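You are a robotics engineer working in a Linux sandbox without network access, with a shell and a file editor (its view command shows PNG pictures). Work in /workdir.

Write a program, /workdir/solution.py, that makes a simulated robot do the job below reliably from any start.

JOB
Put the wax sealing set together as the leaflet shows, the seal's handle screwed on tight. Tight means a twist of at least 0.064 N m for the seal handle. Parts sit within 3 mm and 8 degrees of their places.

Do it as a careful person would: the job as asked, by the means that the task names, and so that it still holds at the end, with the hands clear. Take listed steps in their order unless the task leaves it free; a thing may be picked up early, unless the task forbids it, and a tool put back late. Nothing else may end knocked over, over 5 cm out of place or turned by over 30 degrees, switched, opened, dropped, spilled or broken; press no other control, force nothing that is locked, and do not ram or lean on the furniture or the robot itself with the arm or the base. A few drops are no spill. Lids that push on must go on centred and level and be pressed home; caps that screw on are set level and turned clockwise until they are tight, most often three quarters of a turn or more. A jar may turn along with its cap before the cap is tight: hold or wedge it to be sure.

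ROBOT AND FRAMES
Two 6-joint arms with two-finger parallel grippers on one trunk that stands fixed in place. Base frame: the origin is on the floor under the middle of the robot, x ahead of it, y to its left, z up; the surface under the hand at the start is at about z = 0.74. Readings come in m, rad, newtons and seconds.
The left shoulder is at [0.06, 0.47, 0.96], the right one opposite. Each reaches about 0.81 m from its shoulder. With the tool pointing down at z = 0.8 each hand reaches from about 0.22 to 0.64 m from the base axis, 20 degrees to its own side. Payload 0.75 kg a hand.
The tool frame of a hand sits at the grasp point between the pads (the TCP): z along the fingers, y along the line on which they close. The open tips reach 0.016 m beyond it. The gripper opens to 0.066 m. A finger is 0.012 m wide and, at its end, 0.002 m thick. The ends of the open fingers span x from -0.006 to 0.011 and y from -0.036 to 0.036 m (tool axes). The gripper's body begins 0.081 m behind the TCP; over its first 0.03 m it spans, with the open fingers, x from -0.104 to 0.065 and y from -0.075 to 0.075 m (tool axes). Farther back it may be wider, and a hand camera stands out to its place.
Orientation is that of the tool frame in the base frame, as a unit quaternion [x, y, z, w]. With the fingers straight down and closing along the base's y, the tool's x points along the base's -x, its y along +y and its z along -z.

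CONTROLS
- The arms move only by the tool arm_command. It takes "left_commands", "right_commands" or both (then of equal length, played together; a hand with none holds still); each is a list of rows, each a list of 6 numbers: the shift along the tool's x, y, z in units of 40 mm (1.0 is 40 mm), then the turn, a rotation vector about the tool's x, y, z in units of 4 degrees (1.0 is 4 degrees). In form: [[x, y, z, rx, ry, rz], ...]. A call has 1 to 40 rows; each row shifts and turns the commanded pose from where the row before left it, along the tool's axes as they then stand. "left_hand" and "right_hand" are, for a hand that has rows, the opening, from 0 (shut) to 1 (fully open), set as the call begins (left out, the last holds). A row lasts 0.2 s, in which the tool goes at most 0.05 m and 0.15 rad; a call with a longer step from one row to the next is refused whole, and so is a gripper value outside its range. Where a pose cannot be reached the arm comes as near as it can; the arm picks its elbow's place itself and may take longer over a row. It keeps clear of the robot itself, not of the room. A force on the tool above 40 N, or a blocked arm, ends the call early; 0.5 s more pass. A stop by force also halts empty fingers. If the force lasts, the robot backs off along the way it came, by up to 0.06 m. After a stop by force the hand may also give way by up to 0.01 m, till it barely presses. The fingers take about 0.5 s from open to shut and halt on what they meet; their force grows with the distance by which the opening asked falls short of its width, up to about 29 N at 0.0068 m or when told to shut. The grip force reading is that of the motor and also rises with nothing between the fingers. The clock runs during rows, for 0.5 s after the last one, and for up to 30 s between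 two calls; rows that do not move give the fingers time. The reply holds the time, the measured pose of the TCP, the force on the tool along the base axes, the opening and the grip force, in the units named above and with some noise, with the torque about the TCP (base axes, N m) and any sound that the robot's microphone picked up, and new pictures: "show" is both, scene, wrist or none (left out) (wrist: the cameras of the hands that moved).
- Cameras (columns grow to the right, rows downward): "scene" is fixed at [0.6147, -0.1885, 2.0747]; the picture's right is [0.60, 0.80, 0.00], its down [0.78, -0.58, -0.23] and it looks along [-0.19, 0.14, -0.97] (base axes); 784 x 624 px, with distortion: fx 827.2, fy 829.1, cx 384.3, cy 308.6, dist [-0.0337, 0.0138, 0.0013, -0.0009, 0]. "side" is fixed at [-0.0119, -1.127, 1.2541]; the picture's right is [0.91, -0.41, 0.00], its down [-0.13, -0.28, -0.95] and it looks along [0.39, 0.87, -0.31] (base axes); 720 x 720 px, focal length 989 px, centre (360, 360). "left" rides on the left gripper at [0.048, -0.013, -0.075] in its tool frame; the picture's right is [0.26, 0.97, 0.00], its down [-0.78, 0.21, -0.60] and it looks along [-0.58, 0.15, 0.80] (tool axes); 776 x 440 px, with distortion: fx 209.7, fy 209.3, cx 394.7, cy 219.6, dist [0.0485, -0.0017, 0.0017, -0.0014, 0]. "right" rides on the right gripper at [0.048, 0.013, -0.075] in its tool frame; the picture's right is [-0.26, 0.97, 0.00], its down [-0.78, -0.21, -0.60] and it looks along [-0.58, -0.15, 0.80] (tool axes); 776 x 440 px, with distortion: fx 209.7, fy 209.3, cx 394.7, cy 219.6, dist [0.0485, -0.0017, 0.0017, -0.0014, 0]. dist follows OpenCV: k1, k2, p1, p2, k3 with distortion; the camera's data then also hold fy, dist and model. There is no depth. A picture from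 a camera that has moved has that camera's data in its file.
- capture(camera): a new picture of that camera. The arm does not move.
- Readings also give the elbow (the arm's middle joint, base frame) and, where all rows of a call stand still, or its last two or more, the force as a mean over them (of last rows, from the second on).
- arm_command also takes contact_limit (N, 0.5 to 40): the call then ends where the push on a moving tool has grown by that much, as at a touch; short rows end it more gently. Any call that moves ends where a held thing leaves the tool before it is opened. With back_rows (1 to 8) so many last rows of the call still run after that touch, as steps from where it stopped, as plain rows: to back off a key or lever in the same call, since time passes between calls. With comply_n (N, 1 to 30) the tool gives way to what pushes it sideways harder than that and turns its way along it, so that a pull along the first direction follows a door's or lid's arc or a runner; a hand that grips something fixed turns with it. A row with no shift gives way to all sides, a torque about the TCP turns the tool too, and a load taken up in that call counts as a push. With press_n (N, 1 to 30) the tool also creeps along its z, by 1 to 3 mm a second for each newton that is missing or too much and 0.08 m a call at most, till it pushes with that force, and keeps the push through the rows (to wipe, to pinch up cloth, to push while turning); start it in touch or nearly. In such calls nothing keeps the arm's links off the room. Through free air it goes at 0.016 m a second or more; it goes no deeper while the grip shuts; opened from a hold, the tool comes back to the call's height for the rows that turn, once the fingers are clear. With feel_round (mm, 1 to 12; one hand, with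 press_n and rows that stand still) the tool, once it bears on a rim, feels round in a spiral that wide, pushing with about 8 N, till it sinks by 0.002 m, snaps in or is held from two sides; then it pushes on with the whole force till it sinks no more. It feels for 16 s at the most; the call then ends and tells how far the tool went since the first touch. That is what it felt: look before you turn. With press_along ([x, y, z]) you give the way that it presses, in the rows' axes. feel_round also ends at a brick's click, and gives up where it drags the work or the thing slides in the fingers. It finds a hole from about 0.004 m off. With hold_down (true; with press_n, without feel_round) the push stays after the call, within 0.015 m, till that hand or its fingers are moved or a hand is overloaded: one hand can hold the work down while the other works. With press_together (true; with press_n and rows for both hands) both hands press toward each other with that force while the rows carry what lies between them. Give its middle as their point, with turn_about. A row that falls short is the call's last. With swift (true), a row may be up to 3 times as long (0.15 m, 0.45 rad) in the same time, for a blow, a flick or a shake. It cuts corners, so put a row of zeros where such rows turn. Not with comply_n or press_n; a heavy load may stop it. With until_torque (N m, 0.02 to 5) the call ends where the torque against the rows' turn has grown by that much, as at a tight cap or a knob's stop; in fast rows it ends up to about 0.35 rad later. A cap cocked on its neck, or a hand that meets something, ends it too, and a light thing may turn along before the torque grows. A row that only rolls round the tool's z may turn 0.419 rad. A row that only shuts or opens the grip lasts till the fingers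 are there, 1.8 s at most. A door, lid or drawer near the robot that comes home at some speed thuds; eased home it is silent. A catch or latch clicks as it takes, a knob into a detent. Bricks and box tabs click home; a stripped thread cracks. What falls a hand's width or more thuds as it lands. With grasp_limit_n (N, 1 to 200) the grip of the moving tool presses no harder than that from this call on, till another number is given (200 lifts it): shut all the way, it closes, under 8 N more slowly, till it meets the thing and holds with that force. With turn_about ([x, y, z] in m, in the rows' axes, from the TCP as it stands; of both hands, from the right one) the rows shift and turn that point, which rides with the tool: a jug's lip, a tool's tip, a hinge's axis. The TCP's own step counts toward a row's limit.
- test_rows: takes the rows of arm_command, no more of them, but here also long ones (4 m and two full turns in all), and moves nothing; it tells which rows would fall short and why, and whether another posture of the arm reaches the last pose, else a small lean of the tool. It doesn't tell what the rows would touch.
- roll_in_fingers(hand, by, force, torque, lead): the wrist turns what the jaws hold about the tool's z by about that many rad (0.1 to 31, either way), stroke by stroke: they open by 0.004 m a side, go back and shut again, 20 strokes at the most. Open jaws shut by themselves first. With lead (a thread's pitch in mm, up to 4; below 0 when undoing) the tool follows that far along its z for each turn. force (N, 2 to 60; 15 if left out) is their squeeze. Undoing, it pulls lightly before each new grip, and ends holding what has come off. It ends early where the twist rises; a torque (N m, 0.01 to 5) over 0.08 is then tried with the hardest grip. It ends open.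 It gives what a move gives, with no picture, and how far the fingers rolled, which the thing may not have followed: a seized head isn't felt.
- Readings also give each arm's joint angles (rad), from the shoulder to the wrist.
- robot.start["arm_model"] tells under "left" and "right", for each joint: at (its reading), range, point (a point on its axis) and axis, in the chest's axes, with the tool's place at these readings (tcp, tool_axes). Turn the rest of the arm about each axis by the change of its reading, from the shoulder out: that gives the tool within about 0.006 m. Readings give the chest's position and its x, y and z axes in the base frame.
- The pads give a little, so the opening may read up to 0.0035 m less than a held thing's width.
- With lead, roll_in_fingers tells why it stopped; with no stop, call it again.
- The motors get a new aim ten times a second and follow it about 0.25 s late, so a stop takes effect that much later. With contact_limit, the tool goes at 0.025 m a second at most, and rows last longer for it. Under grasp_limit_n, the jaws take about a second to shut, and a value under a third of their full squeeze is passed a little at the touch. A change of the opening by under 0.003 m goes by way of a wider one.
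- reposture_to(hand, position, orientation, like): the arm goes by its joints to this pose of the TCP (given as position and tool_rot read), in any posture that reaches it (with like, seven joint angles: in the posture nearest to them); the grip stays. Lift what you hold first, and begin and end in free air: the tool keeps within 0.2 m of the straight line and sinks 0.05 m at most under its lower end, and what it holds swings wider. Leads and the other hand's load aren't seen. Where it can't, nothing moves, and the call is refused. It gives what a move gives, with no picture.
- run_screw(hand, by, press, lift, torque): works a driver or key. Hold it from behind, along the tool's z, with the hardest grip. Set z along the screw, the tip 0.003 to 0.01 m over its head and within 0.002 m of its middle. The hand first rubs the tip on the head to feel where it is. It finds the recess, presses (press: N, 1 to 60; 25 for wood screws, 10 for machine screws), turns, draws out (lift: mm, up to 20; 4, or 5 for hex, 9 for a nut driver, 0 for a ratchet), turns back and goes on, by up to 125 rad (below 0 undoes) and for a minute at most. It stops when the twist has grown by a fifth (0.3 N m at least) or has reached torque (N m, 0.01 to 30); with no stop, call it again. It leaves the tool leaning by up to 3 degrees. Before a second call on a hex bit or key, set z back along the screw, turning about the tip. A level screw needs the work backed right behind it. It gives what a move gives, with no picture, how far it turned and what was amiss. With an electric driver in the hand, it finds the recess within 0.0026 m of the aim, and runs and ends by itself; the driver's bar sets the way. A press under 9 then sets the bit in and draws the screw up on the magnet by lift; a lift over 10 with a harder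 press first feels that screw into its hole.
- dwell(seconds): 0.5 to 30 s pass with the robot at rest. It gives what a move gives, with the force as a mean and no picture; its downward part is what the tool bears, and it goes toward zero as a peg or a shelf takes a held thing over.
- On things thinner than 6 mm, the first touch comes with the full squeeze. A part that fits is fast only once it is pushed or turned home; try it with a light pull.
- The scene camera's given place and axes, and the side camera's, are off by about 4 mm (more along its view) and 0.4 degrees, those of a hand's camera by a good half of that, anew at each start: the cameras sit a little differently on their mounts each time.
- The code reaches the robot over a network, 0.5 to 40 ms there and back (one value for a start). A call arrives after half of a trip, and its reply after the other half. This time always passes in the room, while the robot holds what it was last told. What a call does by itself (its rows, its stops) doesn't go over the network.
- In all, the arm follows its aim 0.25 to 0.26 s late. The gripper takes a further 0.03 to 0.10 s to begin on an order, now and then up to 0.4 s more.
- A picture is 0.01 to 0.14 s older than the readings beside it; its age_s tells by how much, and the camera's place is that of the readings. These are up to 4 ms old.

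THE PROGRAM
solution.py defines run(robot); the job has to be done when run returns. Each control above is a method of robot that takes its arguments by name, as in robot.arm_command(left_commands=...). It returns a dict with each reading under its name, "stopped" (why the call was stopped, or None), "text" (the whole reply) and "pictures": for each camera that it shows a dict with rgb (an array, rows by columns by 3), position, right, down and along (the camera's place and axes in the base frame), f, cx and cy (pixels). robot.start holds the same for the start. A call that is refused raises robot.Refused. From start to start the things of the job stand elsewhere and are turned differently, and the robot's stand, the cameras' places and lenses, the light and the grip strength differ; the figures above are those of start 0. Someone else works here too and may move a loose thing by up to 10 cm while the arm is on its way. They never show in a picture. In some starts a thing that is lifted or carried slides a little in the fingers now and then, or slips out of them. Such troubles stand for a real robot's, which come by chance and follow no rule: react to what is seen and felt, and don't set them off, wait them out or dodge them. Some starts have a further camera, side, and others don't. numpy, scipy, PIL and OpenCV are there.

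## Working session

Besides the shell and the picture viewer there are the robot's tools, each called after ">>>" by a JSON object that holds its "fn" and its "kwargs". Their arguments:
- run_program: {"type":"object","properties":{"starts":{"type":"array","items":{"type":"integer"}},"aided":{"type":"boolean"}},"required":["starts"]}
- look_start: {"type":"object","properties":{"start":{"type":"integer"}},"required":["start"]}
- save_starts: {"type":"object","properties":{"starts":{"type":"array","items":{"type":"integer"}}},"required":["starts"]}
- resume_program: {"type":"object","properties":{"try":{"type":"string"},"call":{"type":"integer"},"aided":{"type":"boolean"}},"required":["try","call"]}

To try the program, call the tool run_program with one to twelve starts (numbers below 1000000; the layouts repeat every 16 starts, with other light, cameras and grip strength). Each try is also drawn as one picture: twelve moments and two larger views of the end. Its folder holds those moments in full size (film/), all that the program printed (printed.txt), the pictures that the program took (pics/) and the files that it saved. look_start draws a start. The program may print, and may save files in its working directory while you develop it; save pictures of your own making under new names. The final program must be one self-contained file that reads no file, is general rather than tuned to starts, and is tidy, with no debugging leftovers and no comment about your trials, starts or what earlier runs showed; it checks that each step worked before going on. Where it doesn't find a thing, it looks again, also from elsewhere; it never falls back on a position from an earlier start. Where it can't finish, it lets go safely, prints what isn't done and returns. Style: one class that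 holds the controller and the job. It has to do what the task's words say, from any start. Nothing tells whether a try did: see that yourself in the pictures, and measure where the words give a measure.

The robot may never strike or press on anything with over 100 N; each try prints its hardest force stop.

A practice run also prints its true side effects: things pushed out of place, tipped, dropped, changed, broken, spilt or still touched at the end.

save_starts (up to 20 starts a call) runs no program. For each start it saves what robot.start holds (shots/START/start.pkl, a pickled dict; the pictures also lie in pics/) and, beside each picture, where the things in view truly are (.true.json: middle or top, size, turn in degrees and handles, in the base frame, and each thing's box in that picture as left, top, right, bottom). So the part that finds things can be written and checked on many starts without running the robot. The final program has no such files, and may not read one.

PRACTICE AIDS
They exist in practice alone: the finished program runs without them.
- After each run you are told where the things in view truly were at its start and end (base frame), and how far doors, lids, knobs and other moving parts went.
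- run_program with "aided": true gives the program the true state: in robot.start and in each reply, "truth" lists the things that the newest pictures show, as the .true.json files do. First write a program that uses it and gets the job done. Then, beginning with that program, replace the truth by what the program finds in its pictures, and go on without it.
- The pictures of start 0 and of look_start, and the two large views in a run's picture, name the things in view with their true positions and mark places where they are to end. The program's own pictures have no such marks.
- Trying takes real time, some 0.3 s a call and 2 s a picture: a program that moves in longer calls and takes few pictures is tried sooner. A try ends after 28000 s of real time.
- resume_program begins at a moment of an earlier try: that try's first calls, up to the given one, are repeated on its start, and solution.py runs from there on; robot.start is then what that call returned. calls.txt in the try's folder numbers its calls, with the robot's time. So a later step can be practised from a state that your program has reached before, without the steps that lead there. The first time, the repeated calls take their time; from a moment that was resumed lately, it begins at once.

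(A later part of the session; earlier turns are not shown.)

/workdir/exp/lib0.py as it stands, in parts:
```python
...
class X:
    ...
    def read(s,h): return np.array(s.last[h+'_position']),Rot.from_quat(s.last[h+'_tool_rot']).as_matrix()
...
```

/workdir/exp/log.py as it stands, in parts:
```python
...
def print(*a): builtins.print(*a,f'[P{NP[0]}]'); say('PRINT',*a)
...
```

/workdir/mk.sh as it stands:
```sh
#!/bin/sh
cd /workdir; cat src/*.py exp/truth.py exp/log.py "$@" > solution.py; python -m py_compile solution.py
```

View /workdir/v/x.png

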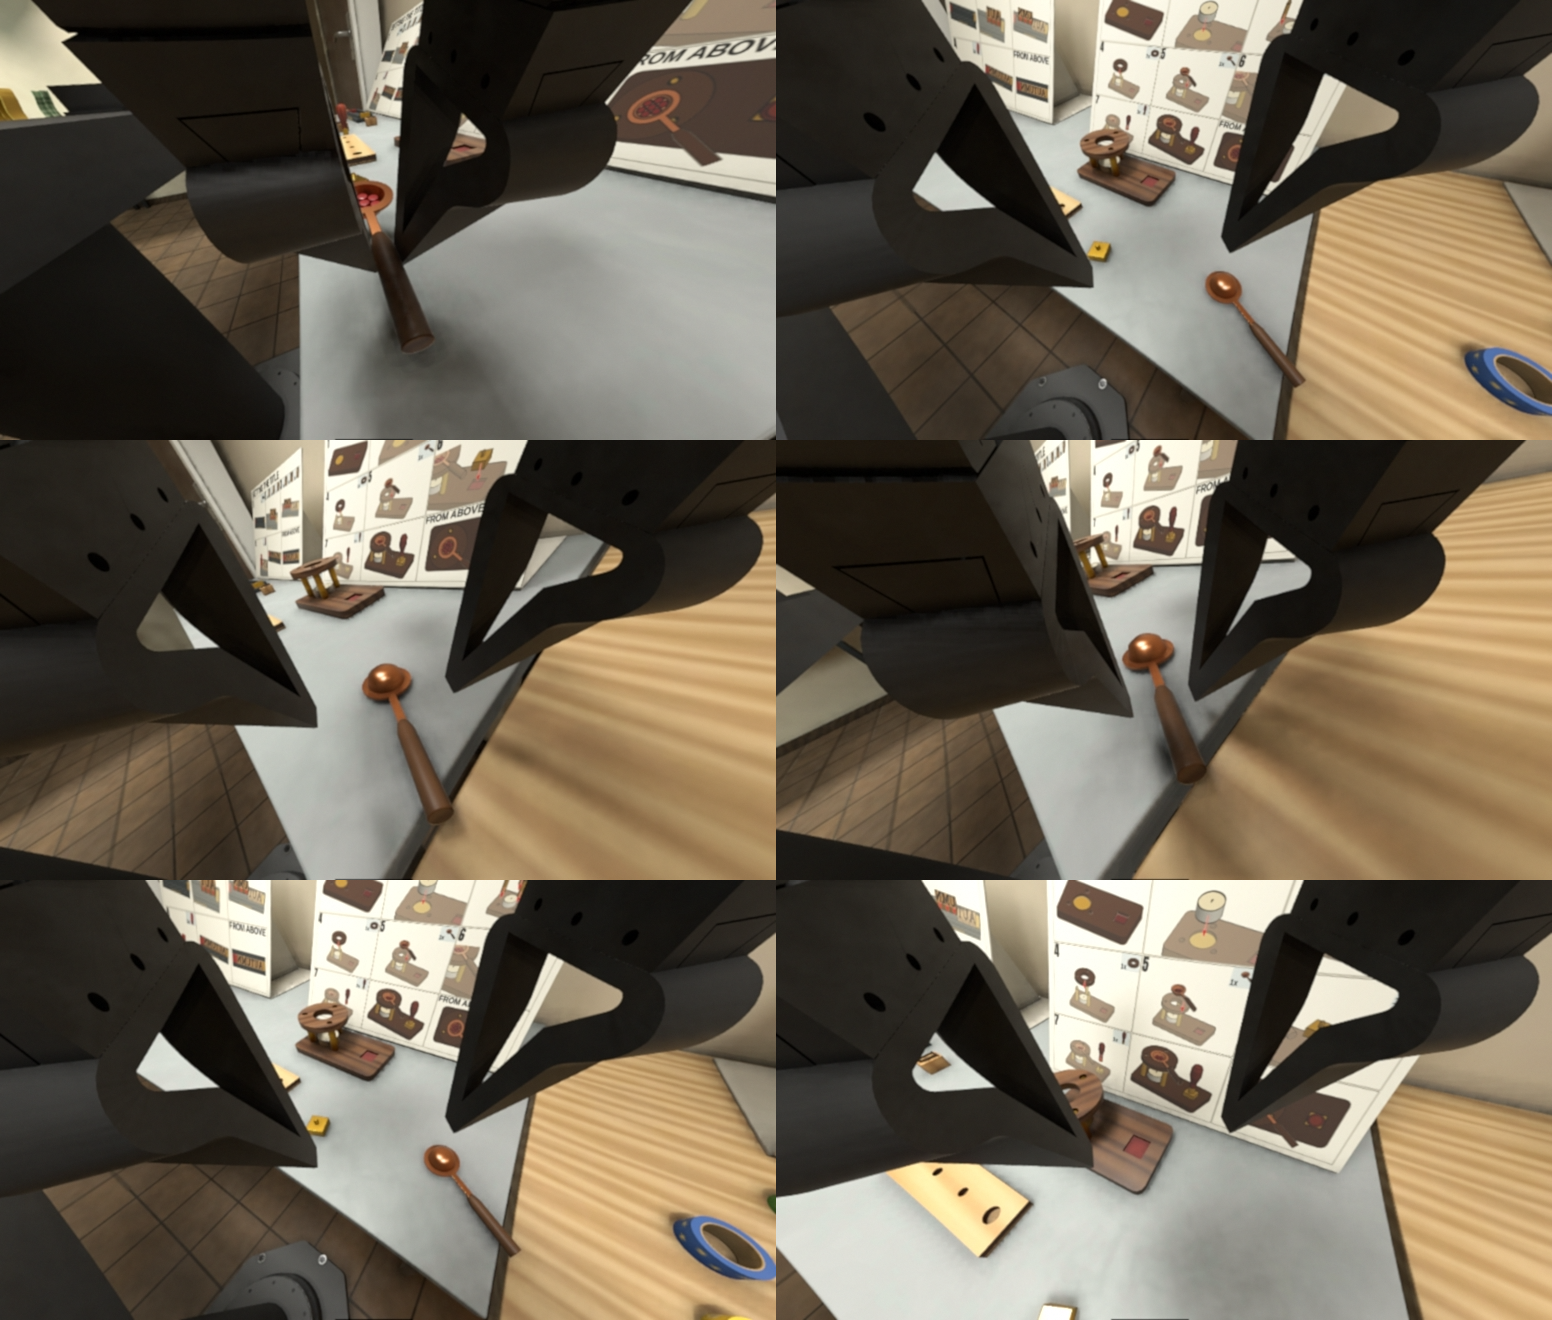

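View /workdir/v/y.png

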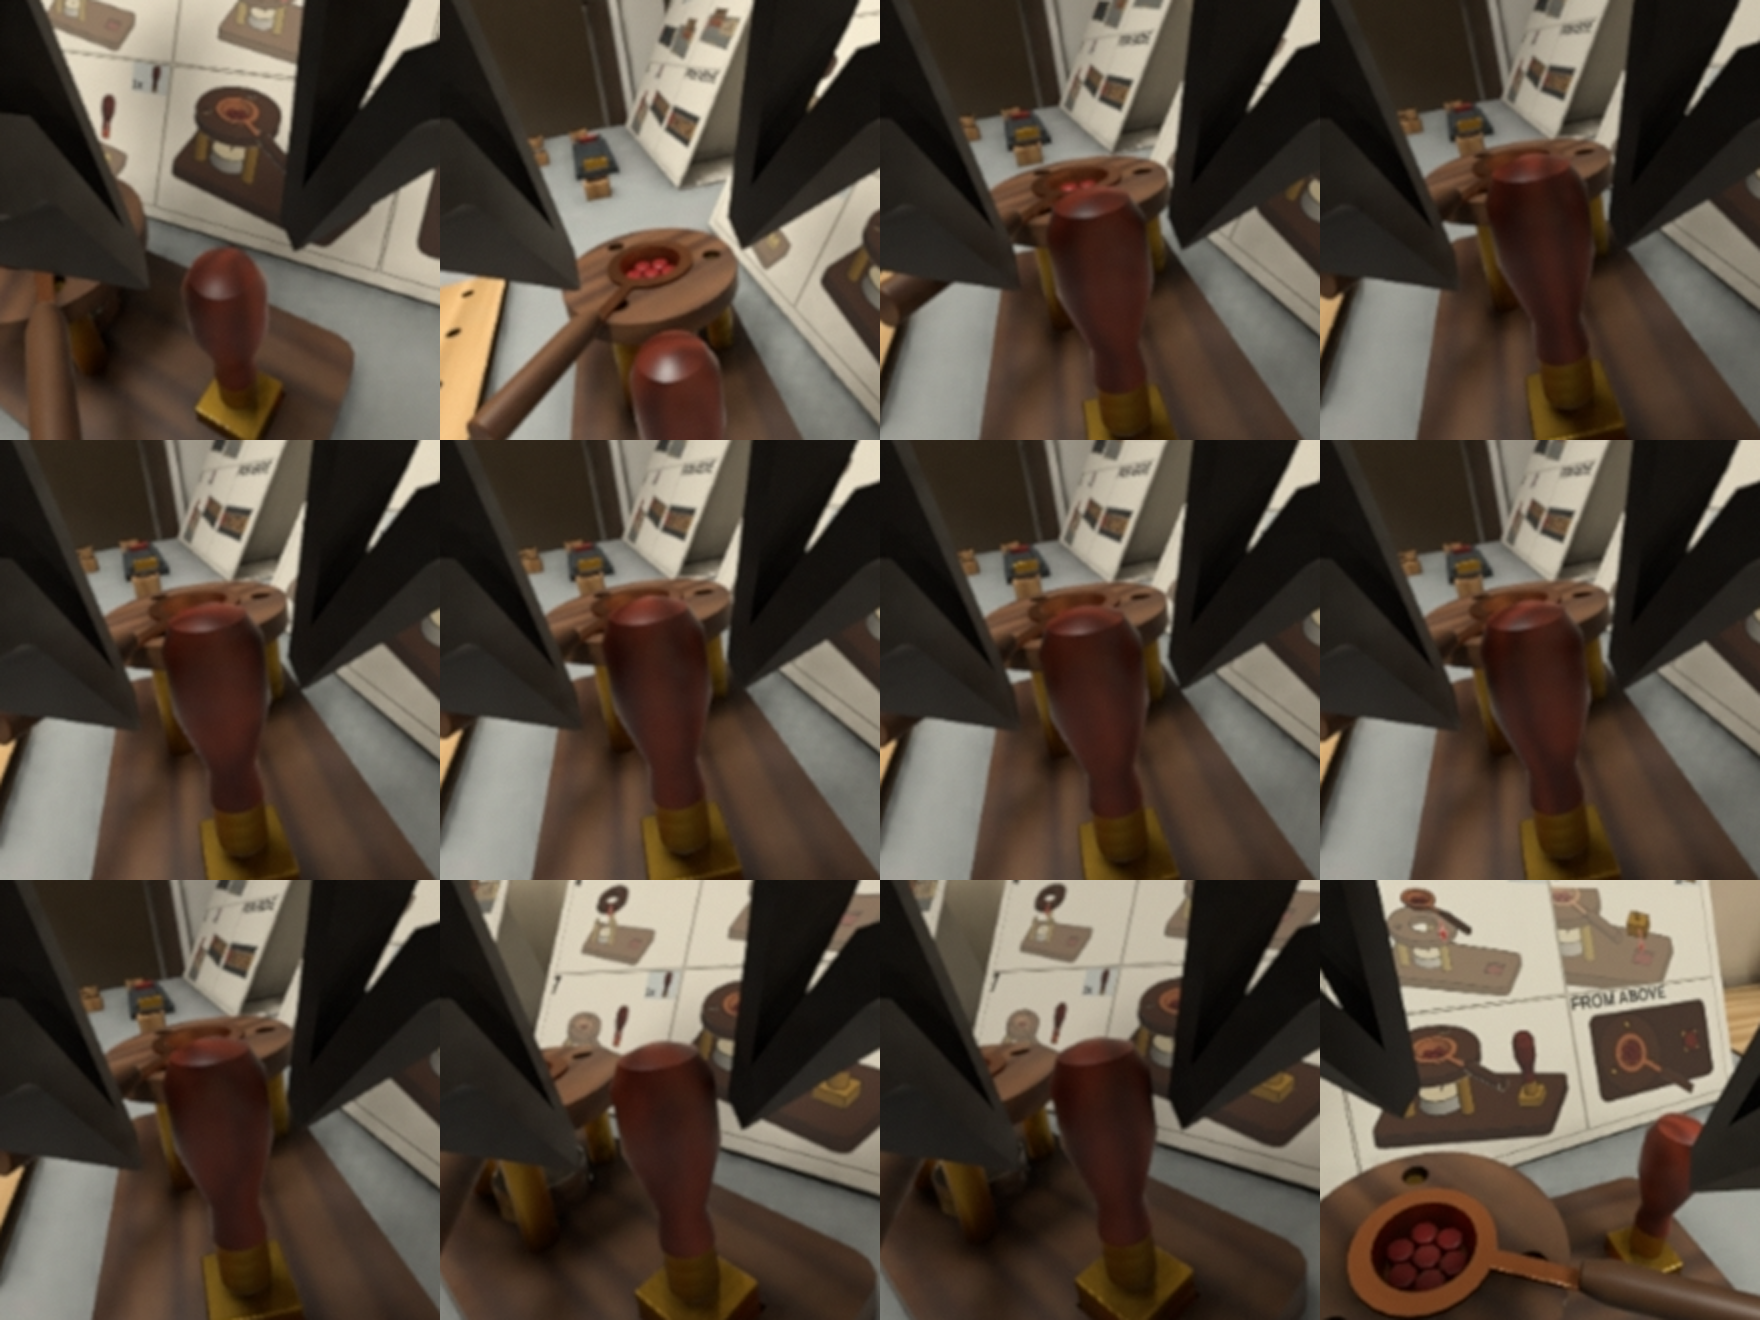

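```bash
cd /workdir && ./mk.sh && cat src/a_geo.py | sed -n 1,400p
```

```text
"""Puts the wax sealing set together: tealight, pillars, ring, spoon, seal head, seal handle.

The program keeps one belief (an extended Kalman filter) about the arms' joint errors, the cameras'
mounts and the pose of every part. Each picture corrects it by matching the parts' edges, and every
grasp and every placing is steered by that belief and checked in a new picture.
"""
from itertools import product
from types import SimpleNamespace

import cv2
import numpy as np
from scipy.optimize import linprog
from scipy.spatial import cKDTree
from scipy.spatial.transform import Rotation

MM, DEG = 1e-3, np.pi / 180
UP = np.array([0.0, 0.0, 1.0])
TABLE, LEAFLET_LEAN = 0.74, 26 * DEG


# ------------------------------------------------------------------ rigid motions

def rot(vector):
    return cv2.Rodrigues(np.array(vector, float))[0]


def rotvec(matrix):
    return Rotation.from_matrix(matrix).as_rotvec()


def pose(position=(0, 0, 0), axes=None):
    T = np.eye(4)
    T[:3, 3] = position
    if axes is not None:
        T[:3, :3] = axes
    return T


def flat(x, y, z, yaw=0.0):
    return pose((x, y, z), rot((0, 0, yaw)))


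def inv(T):
    return pose(-T[:3, :3].T @ T[:3, 3], T[:3, :3].T)


def apply(T, points):
    return np.asarray(points, float) @ T[:3, :3].T + T[:3, 3]


def nudge(T, step):
    """T shifted by step[:3] and turned about its own origin by step[3:], both in the outer axes."""
    return pose(T[:3, 3] + step[:3], rot(step[3:]) @ T[:3, :3])


def gap(A, B):
    """The step that nudges A to B."""
    return np.r_[B[:3, 3] - A[:3, 3], rotvec(B[:3, :3] @ A[:3, :3].T)]


def raised(T, height):
    return pose(T[:3, 3] + height * UP, T[:3, :3])


def yaw_of(T):
    return np.arctan2(T[1, 0], T[0, 0])


def tilt_of(T):
    return np.arccos(np.clip(T[..., 2, 2], -1, 1))


def wrap(angle, period=2 * np.pi):
    return (angle + period / 2) % period - period / 2


def norm(v):
    return np.linalg.norm(v, axis=-1)


def unit(v):
    return v / np.maximum(norm(v), 1e-12)[..., None]


def heading(angle):
    return np.stack([np.cos(angle), np.sin(angle), np.zeros_like(angle, float)], -1)


def circle(radius, height, count=8):
    return radius * heading((np.arange(count) + 0.5) * 2 * np.pi / count) + height * UP


def lever(point):
    """Turns a small motion given at the origin into the same motion given at point."""
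    A = np.eye(6)
    A[:3, 3:] = np.cross(point, np.eye(3))
    return A


def spread(shift, turn):
    """Variances of a pose from its doubt in mm and degrees (one number or three for each)."""
    return np.diag(np.r_[np.ones(3) * shift * MM, np.ones(3) * turn * DEG] ** 2)


# ------------------------------------------------------------------ solids and their edges

def edge_rows(points, tangents, one, other, sharp):
    """Edge samples as rows of point, tangent, the normals of the two faces, and whether they form a crease."""
    return np.stack(np.broadcast_arrays(points, tangents, one, other, np.full(3, float(sharp))), 1)


def lathe(profile, at=(0, 0, 0), axes=None, hole=False, bands=(), unseen=()):
    """A solid of revolution, or a round hole, from (radius, height) pairs in mm, bottom first."""
    r, z = np.array(profile, float).T * MM
    frame = pose(np.array(at) * MM, axes)
    back = inv(frame)
    walls = unit(np.c_[np.diff(z), -np.diff(r)]) * (-1 if hole else 1)
    faces = np.vstack([[0, 1 if hole else -1], walls, [0, 1]])
    rims = [np.zeros((0, 5, 3))]
    for i in set(range(len(r))) - set(unseen):
        out = heading(np.linspace(0, 2 * np.pi, max(16, int(2 * np.pi * r[i] / MM)), endpoint=False))
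        one, other = ((m[0] * out + m[1] * UP) @ frame[:3, :3].T for m in faces[i:i + 2])
        rims.append(edge_rows(apply(frame, r[i] * out + z[i] * UP), np.cross(UP, out) @ frame[:3, :3].T,
                              one, other, faces[i] @ faces[i + 1] < 0.75 or i in bands))
    heights = np.zeros(0) if hole else np.arange(z[0] + MM / 2, z[-1], MM)
    radii, slopes = np.interp(heights, z, r), walls[np.searchsorted(z, heights) - 1]

    def depth(points):
        p = apply(back, points)
        side = np.interp(p[..., 2], z, r) - np.hypot(p[..., 0], p[..., 1])
        return np.minimum(np.minimum(side, z[-1] - p[..., 2] + hole), p[..., 2] - z[0])

    def flanks(eye):
        eye = apply(back, eye)
        cosine = (radii - slopes[:, 1] / slopes[:, 0] * (eye[2] - heights)) / (np.hypot(*eye[:2]) + 1e-9)
        stride = max(1, int(0.6 * norm(eye) / (np.hypot(*eye[:2]) + MM)))
        for side in (-1, 1):
            out = heading(np.arctan2(eye[1], eye[0]) + side * np.arccos(np.clip(cosine, -1, 1)))
            rows = np.stack([radii[:, None] * out + heights[:, None] * UP - back[:3, 3],
                             slopes[:, :1] * UP - slopes[:, 1:] * out, out], 1)
            yield rows[np.abs(cosine) < 0.97][::stride] @ frame[:3, :3].T

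    sides = [apply(frame, circle(radius, height)) for radius, height in zip(radii[4::7], heights[4::7])]
    return SimpleNamespace(hole=hole, depth=depth, rims=np.concatenate(rims), flanks=flanks, sides=sides)


def slab(size, at=(0, 0, 0), radius=0.0, hole=False):
    """A box, or a pocket, with its upright edges rounded; sizes in mm, at is the middle of its base."""
    half, height, at, radius = np.array(size[:2]) / 2 * MM, size[2] * MM, np.array(at) * MM, radius * MM
    arc = np.linspace(0, np.pi / 2, 7) if radius else [0.0]
    corners = np.array([at + np.r_[(half - radius) * sign, 0] + radius * heading(a + k * np.pi / 2)
                        for k, sign in enumerate([(1, 1), (-1, 1), (-1, -1), (1, -1)]) for a in arc])
    sides = np.roll(corners, -1, 0) - corners
    walls = unit(np.cross(sides, UP)) * (-1 if hole else 1)

    def line(start, along, one, other, sharp=True):
        count = max(1, round(norm(along) / MM))
        return edge_rows(start + (np.arange(count)[:, None] + 0.5) / count * along, unit(along), one, other, sharp)

    rims = [line(c, s, w, UP if hole else -UP) for c, s, w in zip(corners, sides, walls)]
    rims += [line(c + height * UP, s, w, UP) for c, s, w in zip(corners, sides, walls)]
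    if not hole:
        rims += [line(c, height * UP, walls[i], walls[i - 1], not radius) for i, c in enumerate(corners)]

    def depth(points):
        p = points - at
        x, y = (np.abs(p[..., k]) - half[k] + radius for k in (0, 1))
        side = radius - np.hypot(np.maximum(x, 0), np.maximum(y, 0)) - np.minimum(np.maximum(x, y), 0)
        return np.minimum(np.minimum(side, height - p[..., 2] + hole), p[..., 2])

    return SimpleNamespace(hole=hole, depth=depth, rims=np.concatenate(rims), flanks=lambda eye: (), sides=[])


def shape(*pieces):
    """Solids less holes, with the box round them all and points on their skin."""
    rims = np.concatenate([piece.rims for piece in pieces])
    body = SimpleNamespace(pieces=pieces, rims=rims, low=rims[:, 0].min(0) - MM, high=rims[:, 0].max(0) + MM)
    top = np.array(list(product(*(np.arange(body.low[k], body.high[k], 5 * MM) for k in (0, 1)), [body.high[2] - MM])))
    sides = [points for piece in pieces for points in piece.sides]
    body.skin = np.concatenate([rims[::4, 0], top[depth_in(body, top) > -0.5 * MM], *sides])
    return body


def depth_in(body, points):
    """About how far the points lie inside a shape; below 0 outside."""
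    depth = np.max([piece.depth(points) for piece in body.pieces if not piece.hole], 0)
    for piece in body.pieces:
        if piece.hole:
            depth = np.minimum(depth, -piece.depth(points))
    return depth


def hidden_by(body, points, eye):
    """Which points a shape hides from eye (all in the shape's frame)."""
    ray = unit(eye - points) + 1e-9
    a, b = (body.low - points) / ray, (body.high - points) / ray
    near = np.maximum(np.minimum(a, b).max(1), 0.3 * MM)
    far = np.minimum(np.maximum(a, b).min(1), norm(eye - points))
    hidden = far > near
    if hidden.any():
        t = near[hidden, None] + (far - near)[hidden, None] * np.linspace(0, 1, 20) ** 1.5
        hidden[hidden] = (depth_in(body, points[hidden, None] + t[..., None] * ray[hidden, None]) > 0.12 * MM).any(1)
    return hidden


# ------------------------------------------------------------------ the arms

SIDES, OTHER = {"left": 1, "right": -1}, {"left": "right", "right": "left"}
# The links (m) and the joints' ranges (rad), from the shoulder out.
UPPER_ARM, FOREARM, HAND = np.array([0.05955, 0, 0.3]), 0.3, 0.1997
LOW, HIGH = np.array([-2.9, -1.75, 0.55, -2.9, 0.2, -2.9]), np.array([2.9, 1.18, 3.0, 2.9, 2.1, 2.9])
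# The elbow's angle at full stretch (rad), and how far the wrist keeps from the trunk's axis (m).
STRETCHED, TRUNK = LOW[2] - 0.05, 0.24
# How the soft joints stay behind their aim (rad; the stiffness in N m / rad).
SAG, FRICTION = np.array([0, -16, 7, 0, -7, 0]) * 1e-3, np.array([1.5, 19, 2.5, 1, 1.5, 1.5]) * 1e-3
STIFFNESS, MOST_LAG = np.array([43, 265, 227, 20, 70, 10]), np.array([35, 60, 90, 35, 70, 35]) * 1e-3
# The hand in the tool's frame: fingertip, camera, sections of a finger, boxes round the body, edges in view.
JAW, TIP = 0.066, np.array([2.8, 0, 16.5]) * MM
MOUNTS = {"left": pose(np.array([47.7, -12.6, -75.2]) * MM, rot(np.array([-31.15, -23.96, 72.42]) * DEG)),
          "right": pose(np.array([47.7, 12.6, -75.2]) * MM, rot(np.array([-25.65, -33.38, 100.8]) * DEG))}
FINGER = np.array([[(7.7, 0, 16.6), (7.7, 2.6, 16.5), (-2, 2.6, 16.5), (-2, 0, 16.6)],
                   [(17.6, 4.5, -32), (17.6, 23, -32), (-19.5, 23, -32), (-19.5, 4.8, -32)],
                   [(23, 5, -42), (24, 28, -42), (-23, 28, -42), (-23, 5.8, -42)],
                   [(24, 6, -72), (24, 34, -72), (-30, 34, -60), (-30, 7, -60)]]) * MM
HOUSING = np.array([list(product(x, y, z)) for x, y, z in [
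    ((-30, 30), (-75, 75), (-130, -72)), ((30, 65), (-36, 36), (-120, -72)), ((-112, -30), (-32, 32), (-145, -81))]]) * MM
FINGER_EDGES = np.array([[(7.95, 3.2, 15), (13.6, 14.8, -12.6)], [(-3, 0.33, 13.9), (-21.7, 5.4, -38.3)]]) * MM


def shoulder(hand):
    return np.array([0.06, 0.47 * SIDES[hand], 0.96])


def forward(hand, q):
    """The tool's pose at these joint angles, a point on each joint's axis, and the axes."""
    roll, pitch = -SIDES[hand] * UP, np.array([0.0, 1.0, 0.0])
    links = (0 * UP, UPPER_ARM, FOREARM * UP, 0 * UP, 0 * UP, HAND * UP)
    R, p, points, axes = np.eye(3), shoulder(hand), [], []
    for axis, angle, link in zip((roll, pitch, pitch, roll, pitch, roll), q, links):
        points.append(p)
        axes.append(R @ axis)
        R = R @ rot(axis * angle)
        p = p + R @ link
    return pose(p, R), np.array(points), np.array(axes)


def jacobian(hand, q, point):
    """How the tool moves at a point (base frame) with each joint."""
    _, points, axes = forward(hand, q)
    return np.c_[np.cross(axes, point - points), axes].T


def backward(hand, T):
    """The joint angles for poses of the tool, elbow up; the arm is stretched where it falls short."""
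    x, y, z = np.moveaxis(T[..., :3, 3] - HAND * T[..., :3, 2] - shoulder(hand), -1, 0)
    upper, crank = norm(UPPER_ARM), np.arctan2(UPPER_ARM[0], UPPER_ARM[2])
    bend = np.arccos(np.clip((x * x + y * y + z * z - upper ** 2 - FOREARM ** 2) / (2 * upper * FOREARM), -1, 1))
    swing = np.arctan2(y, x)
    lift = np.arctan2(np.hypot(x, y), z) - np.arctan2(FOREARM * np.sin(bend), upper + FOREARM * np.cos(bend))
    out, sine, cosine = heading(swing), np.sin(lift + bend)[..., None], np.cos(lift + bend)[..., None]
    M = np.stack([cosine * out - sine * UP, np.cross(UP, out), sine * out + cosine * UP], -2) @ T[..., :3, :3]
    s = -SIDES[hand]
    return np.stack([s * swing, lift - crank, bend + crank, s * np.arctan2(M[..., 1, 2], M[..., 0, 2]),
                     tilt_of(M), s * np.arctan2(M[..., 2, 1], -M[..., 2, 0])], -1)


def bearing(hand, point):
    """The azimuth of a point as seen from a shoulder."""
    return np.arctan2(*(point - shoulder(hand))[1::-1])


def pointing(tip, azimuth, lean):
    """The tool's pose with the fingertips at tip, leaning toward azimuth, closing along a level line."""
    R = rot((0, 0, azimuth)) @ rot((0, np.pi - lean, 0))
    return pose(np.asarray(tip) - R @ TIP, R)


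def both_fingers(points, width):
    """Points of one finger, given from its inner face, on both fingers at this opening."""
    return np.array([(points + [0, width / 2, 0]) * [1, side, 1] for side in (1, -1)])


def depth_in_hand(points, width):
    """About how far points (tool frame) lie inside the hand; below 0 outside."""
    x, y, z = points[:, 0], np.abs(points[:, 1]) - width / 2, points[:, 2]
    front, back, inner, outer = (np.interp(-z, -FINGER[:, 0, 2], FINGER[:, corner, axis])
                                 for corner, axis in ((0, 0), (2, 0), (0, 1), (1, 1)))
    depths = [np.min([front - x, x - back, y - inner, 0.9 * (outer - y), FINGER[0, 0, 2] - z], 0)]
    return np.max(depths + [np.minimum(points - box[0], box[-1] - points).min(1) for box in HOUSING], 0)


# ------------------------------------------------------------------ the parts

# The width of the head's stud, by which the head can be taken only while it stands.
STUD = 4 * MM
# Places on the board, and the holes round the stove's middle (mm).
STOVE, POCKET = np.array([-36, 0, 0]), np.array([54, 0, 0])
HOLES = 31 * heading(np.array([90, 210, 330]) * DEG)
RACK_HOLES = np.array([pose((x * MM, 0, 4.7 * MM)) for x in (-69, -23, 23, 69)])
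PILLARS = ("pillar 1", "pillar 2", "pillar 3")
RODS = (*PILLARS, "handle")
SHAPES = {
    "board": shape(slab((170, 92, 14), radius=10.3), lathe([(19.6, 11.3), (19.6, 14)], STOVE, hole=True),
                   slab((25, 25, 3.6), POCKET + 10.4 * UP, hole=True),
                   *(lathe([(4, 6), (4, 14)], STOVE + at, hole=True, unseen=[0]) for at in HOLES)),
    "rack": shape(slab((180, 50, 11.7))),
    "tealight": shape(lathe([(18.7, 0), (18.7, 15)])),
    **dict.fromkeys(PILLARS, shape(lathe([(2.9, 0), (3.9, 1.8), (3.9, 7)], unseen=[2]), lathe([(6, 7), (6, 49)]),
                                   lathe([(3.9, 49), (3.9, 54.2), (2.9, 56)], unseen=[0]))),
    "ring": shape(lathe([(42, 0), (42, 9.7)]), lathe([(17, 0), (17, 9.7)], hole=True),
                  *(lathe([(4.4, 0), (4.4, 9.7)], at, hole=True) for at in HOLES)),
    "spoon": shape(lathe([(20.9, -1.8), (20.9, 0)]), lathe([(10, -14), (16, -1.8)], unseen=[1]),
                   lathe([(14.8, -1), (14.8, 0)], hole=True, unseen=[0]), slab((24.5, 5.7, 1.8), (32.9, 0, -1.8)),
                   lathe([(3.5, 0), (5.7, 7), (5.7, 55.3)], (44.9, 0, 0.3), rot((0, 88 * DEG, 0)))),
    "head": shape(slab((23.8, 23.8, 12)), lathe([(2, 12), (2, 20.6)], unseen=[0])),
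    "handle": shape(lathe([(7, 0), (7, 13.3), (6.3, 23.5), (11.6, 41.2), (11.85, 56.7), (8.9, 63.8)], bands=[1])),
}


def grips(pinch, width, azimuths=range(0, 360, 15), aside=(0,), rolls=(0,), above=0.0, cost=0.0, steepest=70):
    """Ways to take a part (mm, degrees), each as the tool's pose on it, the part's width there and a cost.

    pinch: where the fingertips take it; azimuths, aside, rolls: how the hand may face, stand off and roll
    about the part's x axis; above: how far over the tips the fingers bear on it; steepest: the most it leans.
    """
    ways = []
    leans = np.arange(0, steepest + 1, 5) * DEG
    for off, azimuth, lean, roll in product(aside, np.array(azimuths) * DEG, leans, rolls):
        tip = pinch + rot((0, 0, azimuth)) @ (above * np.tan(lean), off, 2 * np.sin(2 * lean))
        ways.append((pose(axes=rot((roll * DEG, 0, 0))) @ pointing(tip * MM, azimuth, lean), width * MM, cost))
    return ways


def side_grips(heights, width, rolls=(-15, 0, 15)):
    """Ways to take a part that lies with its x axis down: at these heights, at any slant, the hand either way round."""
    return [(flat(0, 0, height * MM, roll * DEG) @ pointing((2.5 * MM, 0, 0), 0, slant * DEG) @ pose(TIP)
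             @ flat(0, 0, 0, turn) @ pose(-TIP), width * MM, 1.0)
            for height, roll, slant, turn in product(heights, rolls, range(20, 161, 5), (0, np.pi))]


def labellings(name, T):
    """The turns that leave a part at T as it is and suit its grips: a fallen rod gets its x axis down."""
    if name not in RODS or tilt_of(T) < 45 * DEG:
        return [pose()]
    roll = flat(0, 0, 0, np.arctan2(-T[2, 1], -T[2, 0]))
    return [roll, roll @ pose(56 * MM * UP, rot((np.pi, 0, 0)))][:1 + (name in PILLARS)]


def part(seat, turns, entry, ways, mark=0.0, short=0.0):
    """How a part is handled (mm, degrees).

    seat: its place on the board; turns: by how much it may be turned there; entry: how far over its seat
    it first meets the work; ways: its grips; mark: the point on its x axis by which it is steered; short: how
    far over its seat the lowering aims, so as not to press on the work.
    """
    seats = [flat(*np.array(seat[:3], float) * MM, (seat[3] + turn) * DEG) for turn in range(0, 360, turns)]
    grasps, widths, costs = map(np.array, zip(*ways))
    return SimpleNamespace(seats=np.array(seats), turns=turns * DEG, entry=entry * MM, short=short * MM,
                           mark=np.array([mark * MM, 0, 0]), grasps=grasps, widths=widths, costs=costs)


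PARTS = {
    "tealight": part((-36, 0, 11.3, 0), 15, 2.7, grips((0, 0, 8), 37.5)),
    **{name: part((*(STOVE + at)[:2], 7, 0), 15, 7, grips((0, 0, 30), 12) + side_grips((28, 39), 12))
       for name, at in zip(PILLARS, HOLES)},
    "ring": part((-36, 0, 56, 0), 120, 7, grips((0, 0, 4), 25, aside=(-29.5, 29.5), above=4)),
    "spoon": part((-36, 0, 67.5, -35), 360, 12, grips((62, 0, -2), 11.4, (0, 180), rolls=range(-30, 31, 10)), 30, 1.5),
    "head": part((54, 0, 10.4, 0), 90, 3.6, grips((0, 0, 7.5), 24, (0, 90, 180, 270)) + side_grips([9], 24, [0])
                 + grips((0, 0, 14.5), STUD / MM, cost=0.8, steepest=40)),
    "handle": part((54, 0, 27.3, 0), 15, 3.7, grips((0, 0, 43), 23.5) + side_grips([47], 23.5)),
}
# How the spoon leans, seen from its seat, if it tips off the ring; what a part fits onto; what hides a part.
TIPPED_SPOON = pose(np.array([43, 0, 16]) * MM, rot((0, 53 * DEG, 0)))
UNDER = {"ring": PILLARS, "handle": ("head",)}
COVER = {**dict.fromkeys(("tealight", *PILLARS), "ring"), "head": "handle"}
RING_HOLES = np.concatenate([piece.rims[len(piece.rims) // 2:] for piece in SHAPES["ring"].pieces[2:]])
# Where the handle is gripped to turn it, the middle of the pads, and the handle's height when screwed home.
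KNOB, PAD, HANDLE_HOME = np.array([0, 0, 52]) * MM, np.array([0, 0, 8]) * MM, 23.4 * MM


# ------------------------------------------------------------------ pictures

def make_view(picture):
    """A picture with its lens, the place given for it, and an empty mask of what hides the room."""
    u, _, v = np.linalg.svd(np.column_stack([picture["right"], picture["down"], picture["along"]]))
    rgb = np.asarray(picture["rgb"])
    return SimpleNamespace(
        rgb=rgb, size=np.array(rgb.shape[1::-1]), given=pose(picture["position"], u @ v),
        focal=np.array([picture["f"], picture.get("fy", picture["f"])]),
        centre=np.array([picture["cx"], picture["cy"]]), dist=np.array(picture.get("dist", np.zeros(5)), float),
        tones=cv2.GaussianBlur(rgb.astype(np.float32), (0, 0), 0.6), masked=np.zeros(rgb.shape[:2], np.uint8),
        maps={})


def project(view, points):
    """Pixels of points given in the camera's frame."""
    z = np.maximum(points[..., 2], 1e-3)
    x, y = np.clip(points[..., 0] / z, -3, 3), np.clip(points[..., 1] / z, -3, 3)
    k1, k2, p1, p2, k3 = view.dist
    r = x * x + y * y
```

>>> {"fn": "run_program", "kwargs": {"starts": [1086], "aided": true}}

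```text
start 1086: the program ran to its end; ended at 956 s after 757 calls; force stops 0; side effects: none; picture: runs/051_start1086/film.png
truly, at the start (base frame, m): sealing set board middle [0.568, -0.005, 0.747], turned -94.0 degrees; tealight middle [0.593, 0.194, 0.747], turned -37.0 degrees; stove pillar middle [0.449, 0.151, 0.773], turned -88.0 degrees; stove pillar middle [0.451, 0.105, 0.773], turned -88.0 degrees; stove pillar middle [0.452, 0.059, 0.773], turned -88.0 degrees; stove ring middle [0.552, -0.214, 0.745], turned 89.0 degrees; melting spoon middle [0.448, -0.135, 0.748], turned -73.0 degrees; square seal head middle [0.371, -0.073, 0.75], turned -51.0 degrees; seal handle middle [0.4, 0.248, 0.773], turned 70.0 degrees; letter-m type block middle [0.476, 0.33, 0.752], turned -87.0 degrees; letter-t type block middle [0.461, 0.41, 0.752], turned -85.0 degrees; letter-u type block middle [0.561, 0.335, 0.752], turned -94.0 degrees; letter-w type block middle [0.426, 0.483, 0.752], turned -86.0 degrees; pillar rack middle [0.451, 0.082, 0.746], turned -88.0 degrees; type holder middle [0.566, 0.505, 0.753], turned -90.0 degrees; letter-v type block middle [0.481, 0.545, 0.752], turned -95.0 degrees
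truly, at the end (base frame, m): sealing set board middle [0.569, -0.004, 0.747], turned -96.0 degrees; tealight middle [0.572, 0.031, 0.759], turned -30.0 degrees; stove pillar middle [0.603, 0.028, 0.775], turned 11.0 degrees; stove pillar middle [0.56, 0.06, 0.775], turned -80.0 degrees; stove pillar middle [0.554, 0.007, 0.775], turned -96.0 degrees; stove ring middle [0.572, 0.032, 0.801], turned 24.0 degrees; melting spoon middle [0.546, 0.002, 0.805], turned -131.0 degrees; square seal head middle [0.563, -0.058, 0.761], turned -9.0 degrees; seal handle middle [0.563, -0.058, 0.797], turned 45.0 degrees; maple washi roll middle [0.356, -0.454, 0.755], turned -90.0 degrees; spotted washi roll middle [0.356, -0.527, 0.747], turned -90.0 degrees; letter-w type block middle [0.426, 0.483, 0.752], turned -86.0 degrees; locking wedge middle [0.411, 0.55, 0.75], turned -10.0 degrees; daisy washi roll middle [0.429, -0.454, 0.747], turned -90.0 degrees; striped washi roll middle [0.356, -0.6, 0.747], turned -90.0 degrees; maple washi roll middle [0.429, -0.527, 0.747], turned -90.0 degrees
The set is together and the handle is tight. [P105]
```

```bash
cd /workdir && cp old/solution_045.py solution.py; sed -n '/>screw/,$p' runs/051_start1086/log.txt | python -c "
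import sys,re
cur=[]
for l in sys.stdin:
    l=l.strip()
    if l.startswith('s '): cur.append(re.search(r'Tz (\S+)',l).group(1)+'/'+'%.0f'%float(re.search(r'Fz (\S+)',l).group(1)))
    else:
        if cur: print('   ',' '.join(cur)); cur=[]
        if 'handle on board' in l or '>stroke' in l or 'plan_strokes' in l: print(l[:150])
"; ls runs | sed 's/_.*//' | uniq -c | tail -22
```

```text
>plan_strokes  #481 t578/467
<plan_strokes right,[-4.6  0.  58.6]/180/145,..21
handle on board [53.4  0.  27.3] ax[ 0.2 -0.4] yaw71.3 board [566.5  -7.9 740.1] ax[-0.   0.1] yaw-94.6
handle on board [52.1  0.3 25. ] ax[-2.7  0.3] yaw69.7 board [566.5  -7.9 740.1] ax[-0.   0.1] yaw-94.6
>stroke right 20 2  #490 t590/476
    2/2 -31/2 -40/3 -54/3 -72/13 -40/10 -68/9 -45/8 -48/10 -39/8 -52/7
handle on board [52.9 -0.  25.9] ax[-2.1  0. ] yaw68.5 board [565.8  -7.7 740.1] ax[-0.   0.1] yaw-95.1
>stroke right 20 3  #509 t614/509
    -28/0 -38/0 -81/2 -62/11 -76/10 -33/10 -77/8 22/5
handle on board [52.7 -0.1 25.2] ax[-2.7 -0.1] yaw69.1 board [565.8  -7.6 740.1] ax[-0.   0.1] yaw-95.1
>stroke right 20 2  #523 t633/535
    -44/-1 -11/-0 -13/2 -46/3 -76/14 -86/12 -60/10 1/8 -7/8 -36/7 -35/1
handle on board [52.7 -0.1 25. ] ax[-2.4 -0. ] yaw69.1 board [565.5  -7.2 740.1] ax[-0.   0.1] yaw-95.1
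>stroke right 20 2  #541 t656/566
    -69/-0 -23/1 -63/1 -33/4 -71/14 -51/12 -91/9 -23/9 -37/8 -78/8 -53/4
handle on board [52.6 -0.1 24.6] ax[-2.5 -0.2] yaw69.2 board [565.6  -7.2 740.1] ax[-0.   0.1] yaw-95.2
>stroke right 20 2  #558 t678/594
    -18/-1 -0/2 -56/2 -76/4 -23/14 -80/9 -43/10 -45/10 -61/8 -51/8 -45/3
handle on board [52.6 -0.2 24.4] ax[-2.4 -0.2] yaw69.2 board [565.4  -7.2 740.1] ax[-0.   0.1] yaw-95.3
>stroke right 20 2  #574 t698/621
    36/-1 -27/0 -61/1 -72/1 -23/16 -5/12 -37/9 -80/8 -69/8 -51/8 -90/1
handle on board [52.8  0.3 24.2] ax[-2.4  0.1] yaw70.4 board [565.6  -6.3 740.1] ax[-0.   0.1] yaw-95.0
>stroke right 20 2  #591 t722/648
    7/0 -57/0 -15/2 -30/3 -66/16 -18/10 -66/11 -64/7 -9/8 -79/7 -39/4
handle on board [52.7 -0.2 24. ] ax[-2.3 -0.2] yaw69.0 board [565.5  -6.3 740.1] ax[-0.   0.1] yaw-95.3
>stroke right 20 2  #607 t743/675
    -13/-0 -60/1 -65/2 -49/2 -44/15 -58/10 -29/9 -52/8 -23/8 -44/9 -45/3
handle on board [52.7 -0.2 23.8] ax[-2.1 -0.1] yaw69.0 board [565.5  -6.3 740.1] ax[-0.   0.1] yaw-95.3
>stroke right 20 2  #623 t764/707
    43/0 -51/0 4/2 -90/3 -39/14 -51/11 -69/8 -62/8 -83/8 -65/7 5/2
handle on board [52.5 -0.3 23.2] ax[-2.5 -0. ] yaw69.0 board [565.4  -6.  740.1] ax[-0.   0.1] yaw-95.4
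>stroke right 20 2  #639 t785/743
    28/-1 4/-0 -21/2 -78/3 -74/15 -63/12 -92/11 -64/9 -112/9 -15/7 -73/8 28/2
handle on board [52.5 -0.2 22.9] ax[-2.5 -0.2] yaw69.0 board [565.2  -6.2 740.1] ax[-0.   0.1] yaw-95.5
>stroke right 20 2  #656 t807/770
    46/-1 -2/0 -79/1 -75/2 -88/15 -51/11 -60/11 -63/8 -60/9 -63/9 -81/2
handle on board [52.5 -0.2 22.6] ax[-2.6 -0.2] yaw68.9 board [565.1  -5.7 740.1] ax[-0.1  0.1] yaw-95.5
>stroke right 20 2  #672 t828/796
    4/-2 -83/-0 -100/-0 -42/3 -36/3 -37/16 -55/15 -46/11 -60/9 1/8 -47/7 -64/2
handle on board [52.5 -0.2 22.5] ax[-2.4 -0.1] yaw69.0 board [565.   -5.9 740.1] ax[-0.1  0.1] yaw-95.6
>stroke right 20 2  #690 t851/823
    1/0 12/0 -76/2 -26/3 -63/16 -28/10 -43/10 -64/8 -19/8 -12/7 -71/4
handle on board [52.5 -0.2 22.2] ax[-2.6 -0.3] yaw69.0 board [564.8  -5.6 740.1] ax[-0.1  0.1] yaw-95.6
>stroke right 20 2  #706 t872/849
    -8/-0 -58/2 -82/1 -79/4 -54/14 -53/10 -63/8 -22/8 -7/7 -28/7 15/5
handle on board [52.6 -0.3 22.1] ax[-2.  -0.2] yaw69.1 board [564.7  -5.7 740.1] ax[-0.1  0.1] yaw-95.8
>stroke right 20 2  #722 t893/878
    38/-1 -31/1 -101/1 -105/3 -147/5 -158/5 -77/9
handle on board [53.5  0.1 23. ] ax[-0.4  0.2] yaw68.9 board [565.   -5.4 740.1] ax[-0.1  0.1] yaw-95.5
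>stroke right 8 1  #736 t907/898
    -80/-1 -144/0 -94/12 -60/9 -153/8 -81/5
handle on board [53.8  0.1 22.9] ax[-0.6  0.2] yaw68.9 board [565.   -5.5 740.1] ax[-0.1  0.1] yaw-95.7
handle on board [54.   0.1 22.9] ax[0.3 0.3] yaw68.5 board [565.2  -6.1 740.1] ax[-0.1  0.1] yaw-95.8
     12 025
      6 026
     12 027
     12 028
      4 029
     12 030
     12 031
     12 032
     12 033
      8 034
      8 035
      8 036
      6 037
     12 038
      2 039
      1 040
      1 041
      8 042
     12 043
      1 044
      6 050
      1 051
```

```bash
cd /workdir && cat > t70.py <<'E'
import glob,re,numpy as np,pickle,sys
def parse(f):
    txt=open(f).read()
    if '>screw' not in txt: return None
    i=txt.rfind('>put handle board'); txt=txt[i:]
    S=[]; h=[]; lean=None
    for l in txt.split('\n'):
        l=l.strip()
        if l.startswith('<plan_strokes'): lean=180-int(l.split('/')[2].split(',')[0]); hand=l.split()[1][0]
        if l.startswith('>stroke'): p=l.split(); S.append(dict(steps=int(p[2]),stride=int(p[3]) if p[3].isdigit() else 0,t=[],h=h[-1] if h else 0))
        if l.startswith('s ') and S: S[-1]['t'].append(-float(re.search(r'Tz (\S+)',l).group(1)))
        if l.startswith('handle on board'): h.append(float(l.split('[')[1].split(']')[0].split()[2]))
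    return S,h,lean,hand
if __name__=='__main__':
  for f in sorted(glob.glob('runs/0[3-5]*/log.txt')):
    r=parse(f)
    if not r or len(r[0])<4: continue
    S,h,lean,hand=r
    free=np.concatenate([s['t'][1:-1] for s in S[:-2]]); tot=sum(s['steps']*5 for s in S[:-2])
    print(f[5:-8].replace('_start',' '),hand,'lean',lean,'x%d'%(S[0]['steps']*5),'before',tot,'free %.0f+-%.0f'%(free.mean(),free.std()),'h %.1f>%.1f'%(S[1]['h'],h[-1]),np.int32(S[-2]['t'][:-1][-4:]),np.int32(S[-1]['t'][:-1][-4:]))
E
python t70.py | cut -c1-130
```

```text
030 109 r lean 40 x80 before 1440 free 50+-32 h 26.9>24.2 [] [ 94 106]
030 110 r lean 35 x100 before 1400 free 19+-34 h 26.2>23.2 [113 126  83 150] [125  68  87  16]
030 81 r lean 25 x140 before 1400 free 41+-40 h 26.7>23.3 [ 72  28  62 122] [59]
030 83 r lean 15 x170 before 1360 free -4+-25 h 27.3>23.6 [ 95 164 166 141] []
030 84 r lean 25 x150 before 1280 free 37+-37 h 26.9>23.6 [ 77  50  84 163] [-25  76  74 117]
030 85 r lean 0 x180 before 1440 free 43+-26 h 26.9>23.2 [165] [130 120  73 107]
030 86 r lean 0 x180 before 1260 free 21+-29 h 27.1>23.3 [ 32  75 113 103] []
030 87 r lean 30 x130 before 1340 free 25+-32 h 26.4>23.1 [125 165 133 105] [108 126]
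030 89 l lean 0 x180 before 1440 free 36+-21 h 26.9>23.7 [144 124] [ 80 100]
030 90 l lean 15 x150 before 1350 free 7+-26 h 26.9>23.1 [ 9 -8 76 96] [142]
030 91 l lean 30 x130 before 1430 free 22+-40 h 26.8>23.0 [47] []
030 92 l lean 40 x90 before 1350 free 31+-39 h 27.1>23.1 [ 71  75  89 122] [ 68  73 158]
031 100 r lean 15 x140 before 1400 free 11+-34 h 27.1>23.1 [20 62  9 85] []
031 102 r lean 0 x180 before 1440 free 28+-29 h 26.6>23.5 [] []
031 104 r lean 0 x180 before 1260 free 37+-27 h 26.9>23.4 [26 54 30 47] [138]
031 105 l lean 0 x180 before 1440 free 36+-21 h 27.3>24.0 [] []
031 108 l lean 40 x90 before 1440 free 34+-30 h 27.1>23.3 [145 125  97 136] [-2 78]
031 121 l lean 0 x180 before 1440 free 44+-25 h 27.1>23.9 [] [111]
031 125 r lean 40 x80 before 1360 free 32+-37 h 27.2>22.9 [ 83 106 126 124] [41 54]
031 126 r lean 35 x100 before 1400 free 41+-37 h 26.2>23.1 [-29  22  63  58] [157  63 145]
031 95 r lean 0 x180 before 1440 free 30+-20 h 27.2>23.2 [] [68]
031 96 r lean 30 x110 before 1430 free 2+-32 h 27.2>23.2 [123] []
031 99 r lean 10 x160 before 1280 free 4+-27 h 26.8>23.6 [ 0 33 51 46] [104]
032 111 r lean 0 x180 before 1440 free 32+-24 h 26.8>23.2 [126 372] [104 249]
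032 127 r lean 0 x180 before 1440 free 31+-24 h 26.8>23.1 [182] [114 231]
032 128 r lean 30 x115 before 1380 free 46+-38 h 26.9>23.2 [122 163 157 324] [132  96 105 281]
032 129 r lean 20 x135 before 1350 free 43+-39 h 26.7>22.9 [163 106 162 173] [215]
032 130 r lean 20 x140 before 1400 free 23+-35 h 26.9>23.0 [ 68 107 122 192] [196]
032 131 r lean 10 x160 before 1440 free -3+-24 h 27.0>23.4 [108 117 164 216] [158 117  33 242]
032 132 r lean 15 x140 before 1400 free 29+-29 h 25.8>23.5 [ 58  65  98 233] [ 97 -17 133 305]
032 135 r lean 25 x115 before 1380 free 49+-36 h 26.7>22.9 [161 114  93 313] [ -4 146 225]
032 138 l lean 15 x150 before 1350 free 5+-34 h 27.2>23.2 [ 67 127  94 238] [298]
032 140 l lean 40 x90 before 1390 free 40+-47 h 27.2>23.1 [ 10  83  65 284] [ 79 206]
032 141 r lean 40 x80 before 1440 free 30+-45 h 27.3>23.1 [ 60 193] [ 81 -24 106 238]
032 142 r lean 35 x100 before 1400 free 31+-34 h 26.2>23.1 [ 48  80  63 260] [103  10 128 204]
033 135 r lean 30 x125 before 1375 free 6+-42 h 26.5>23.0 [ 75  71  79 243] [187]
033 146 r lean 25 x140 before 1400 free 19+-39 h 26.8>23.0 [142  43 144 214] [162 189]
033 147 r lean 15 x170 before 1360 free 5+-36 h 26.7>23.4 [ 49  92 157 356] [ 87 284]
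033 149 r lean 0 x180 before 1440 free 37+-25 h 27.2>23.3 [148 338] [166 128 333]
033 150 r lean 0 x180 before 1260 free 28+-24 h 26.6>23.3 [ 86 136 157 338] [325]
033 151 r lean 30 x130 before 1340 free 50+-46 h 26.8>23.1 [151 114 104 185] [ 21  91  86 185]
033 152 r lean 0 x180 before 1440 free 37+-33 h 27.0>23.5 [145 105 245] [240]
033 153 l lean 0 x180 before 1440 free 39+-25 h 27.3>23.7 [199] [311]
033 155 l lean 30 x130 before 1430 free 27+-40 h 26.9>23.0 [121 129  52 207] [198]
033 163 r lean 10 x160 before 1440 free 17+-28 h 26.7>23.4 [103 353] [100  33 186]
033 172 l lean 40 x90 before 1430 free 54+-54 h 26.9>22.9 [ -4  61 113 217] [169 172]Traceback (most recent call last):
  File "/workdir/t70.py", line 16, in <module>
    r=parse(f)
  File "/workdir/t70.py", line 13, in parse
    return S,h,lean,hand
                    ^^^^
UnboundLocalError: cannot access local variable 'hand' where it is not associated with a value
```

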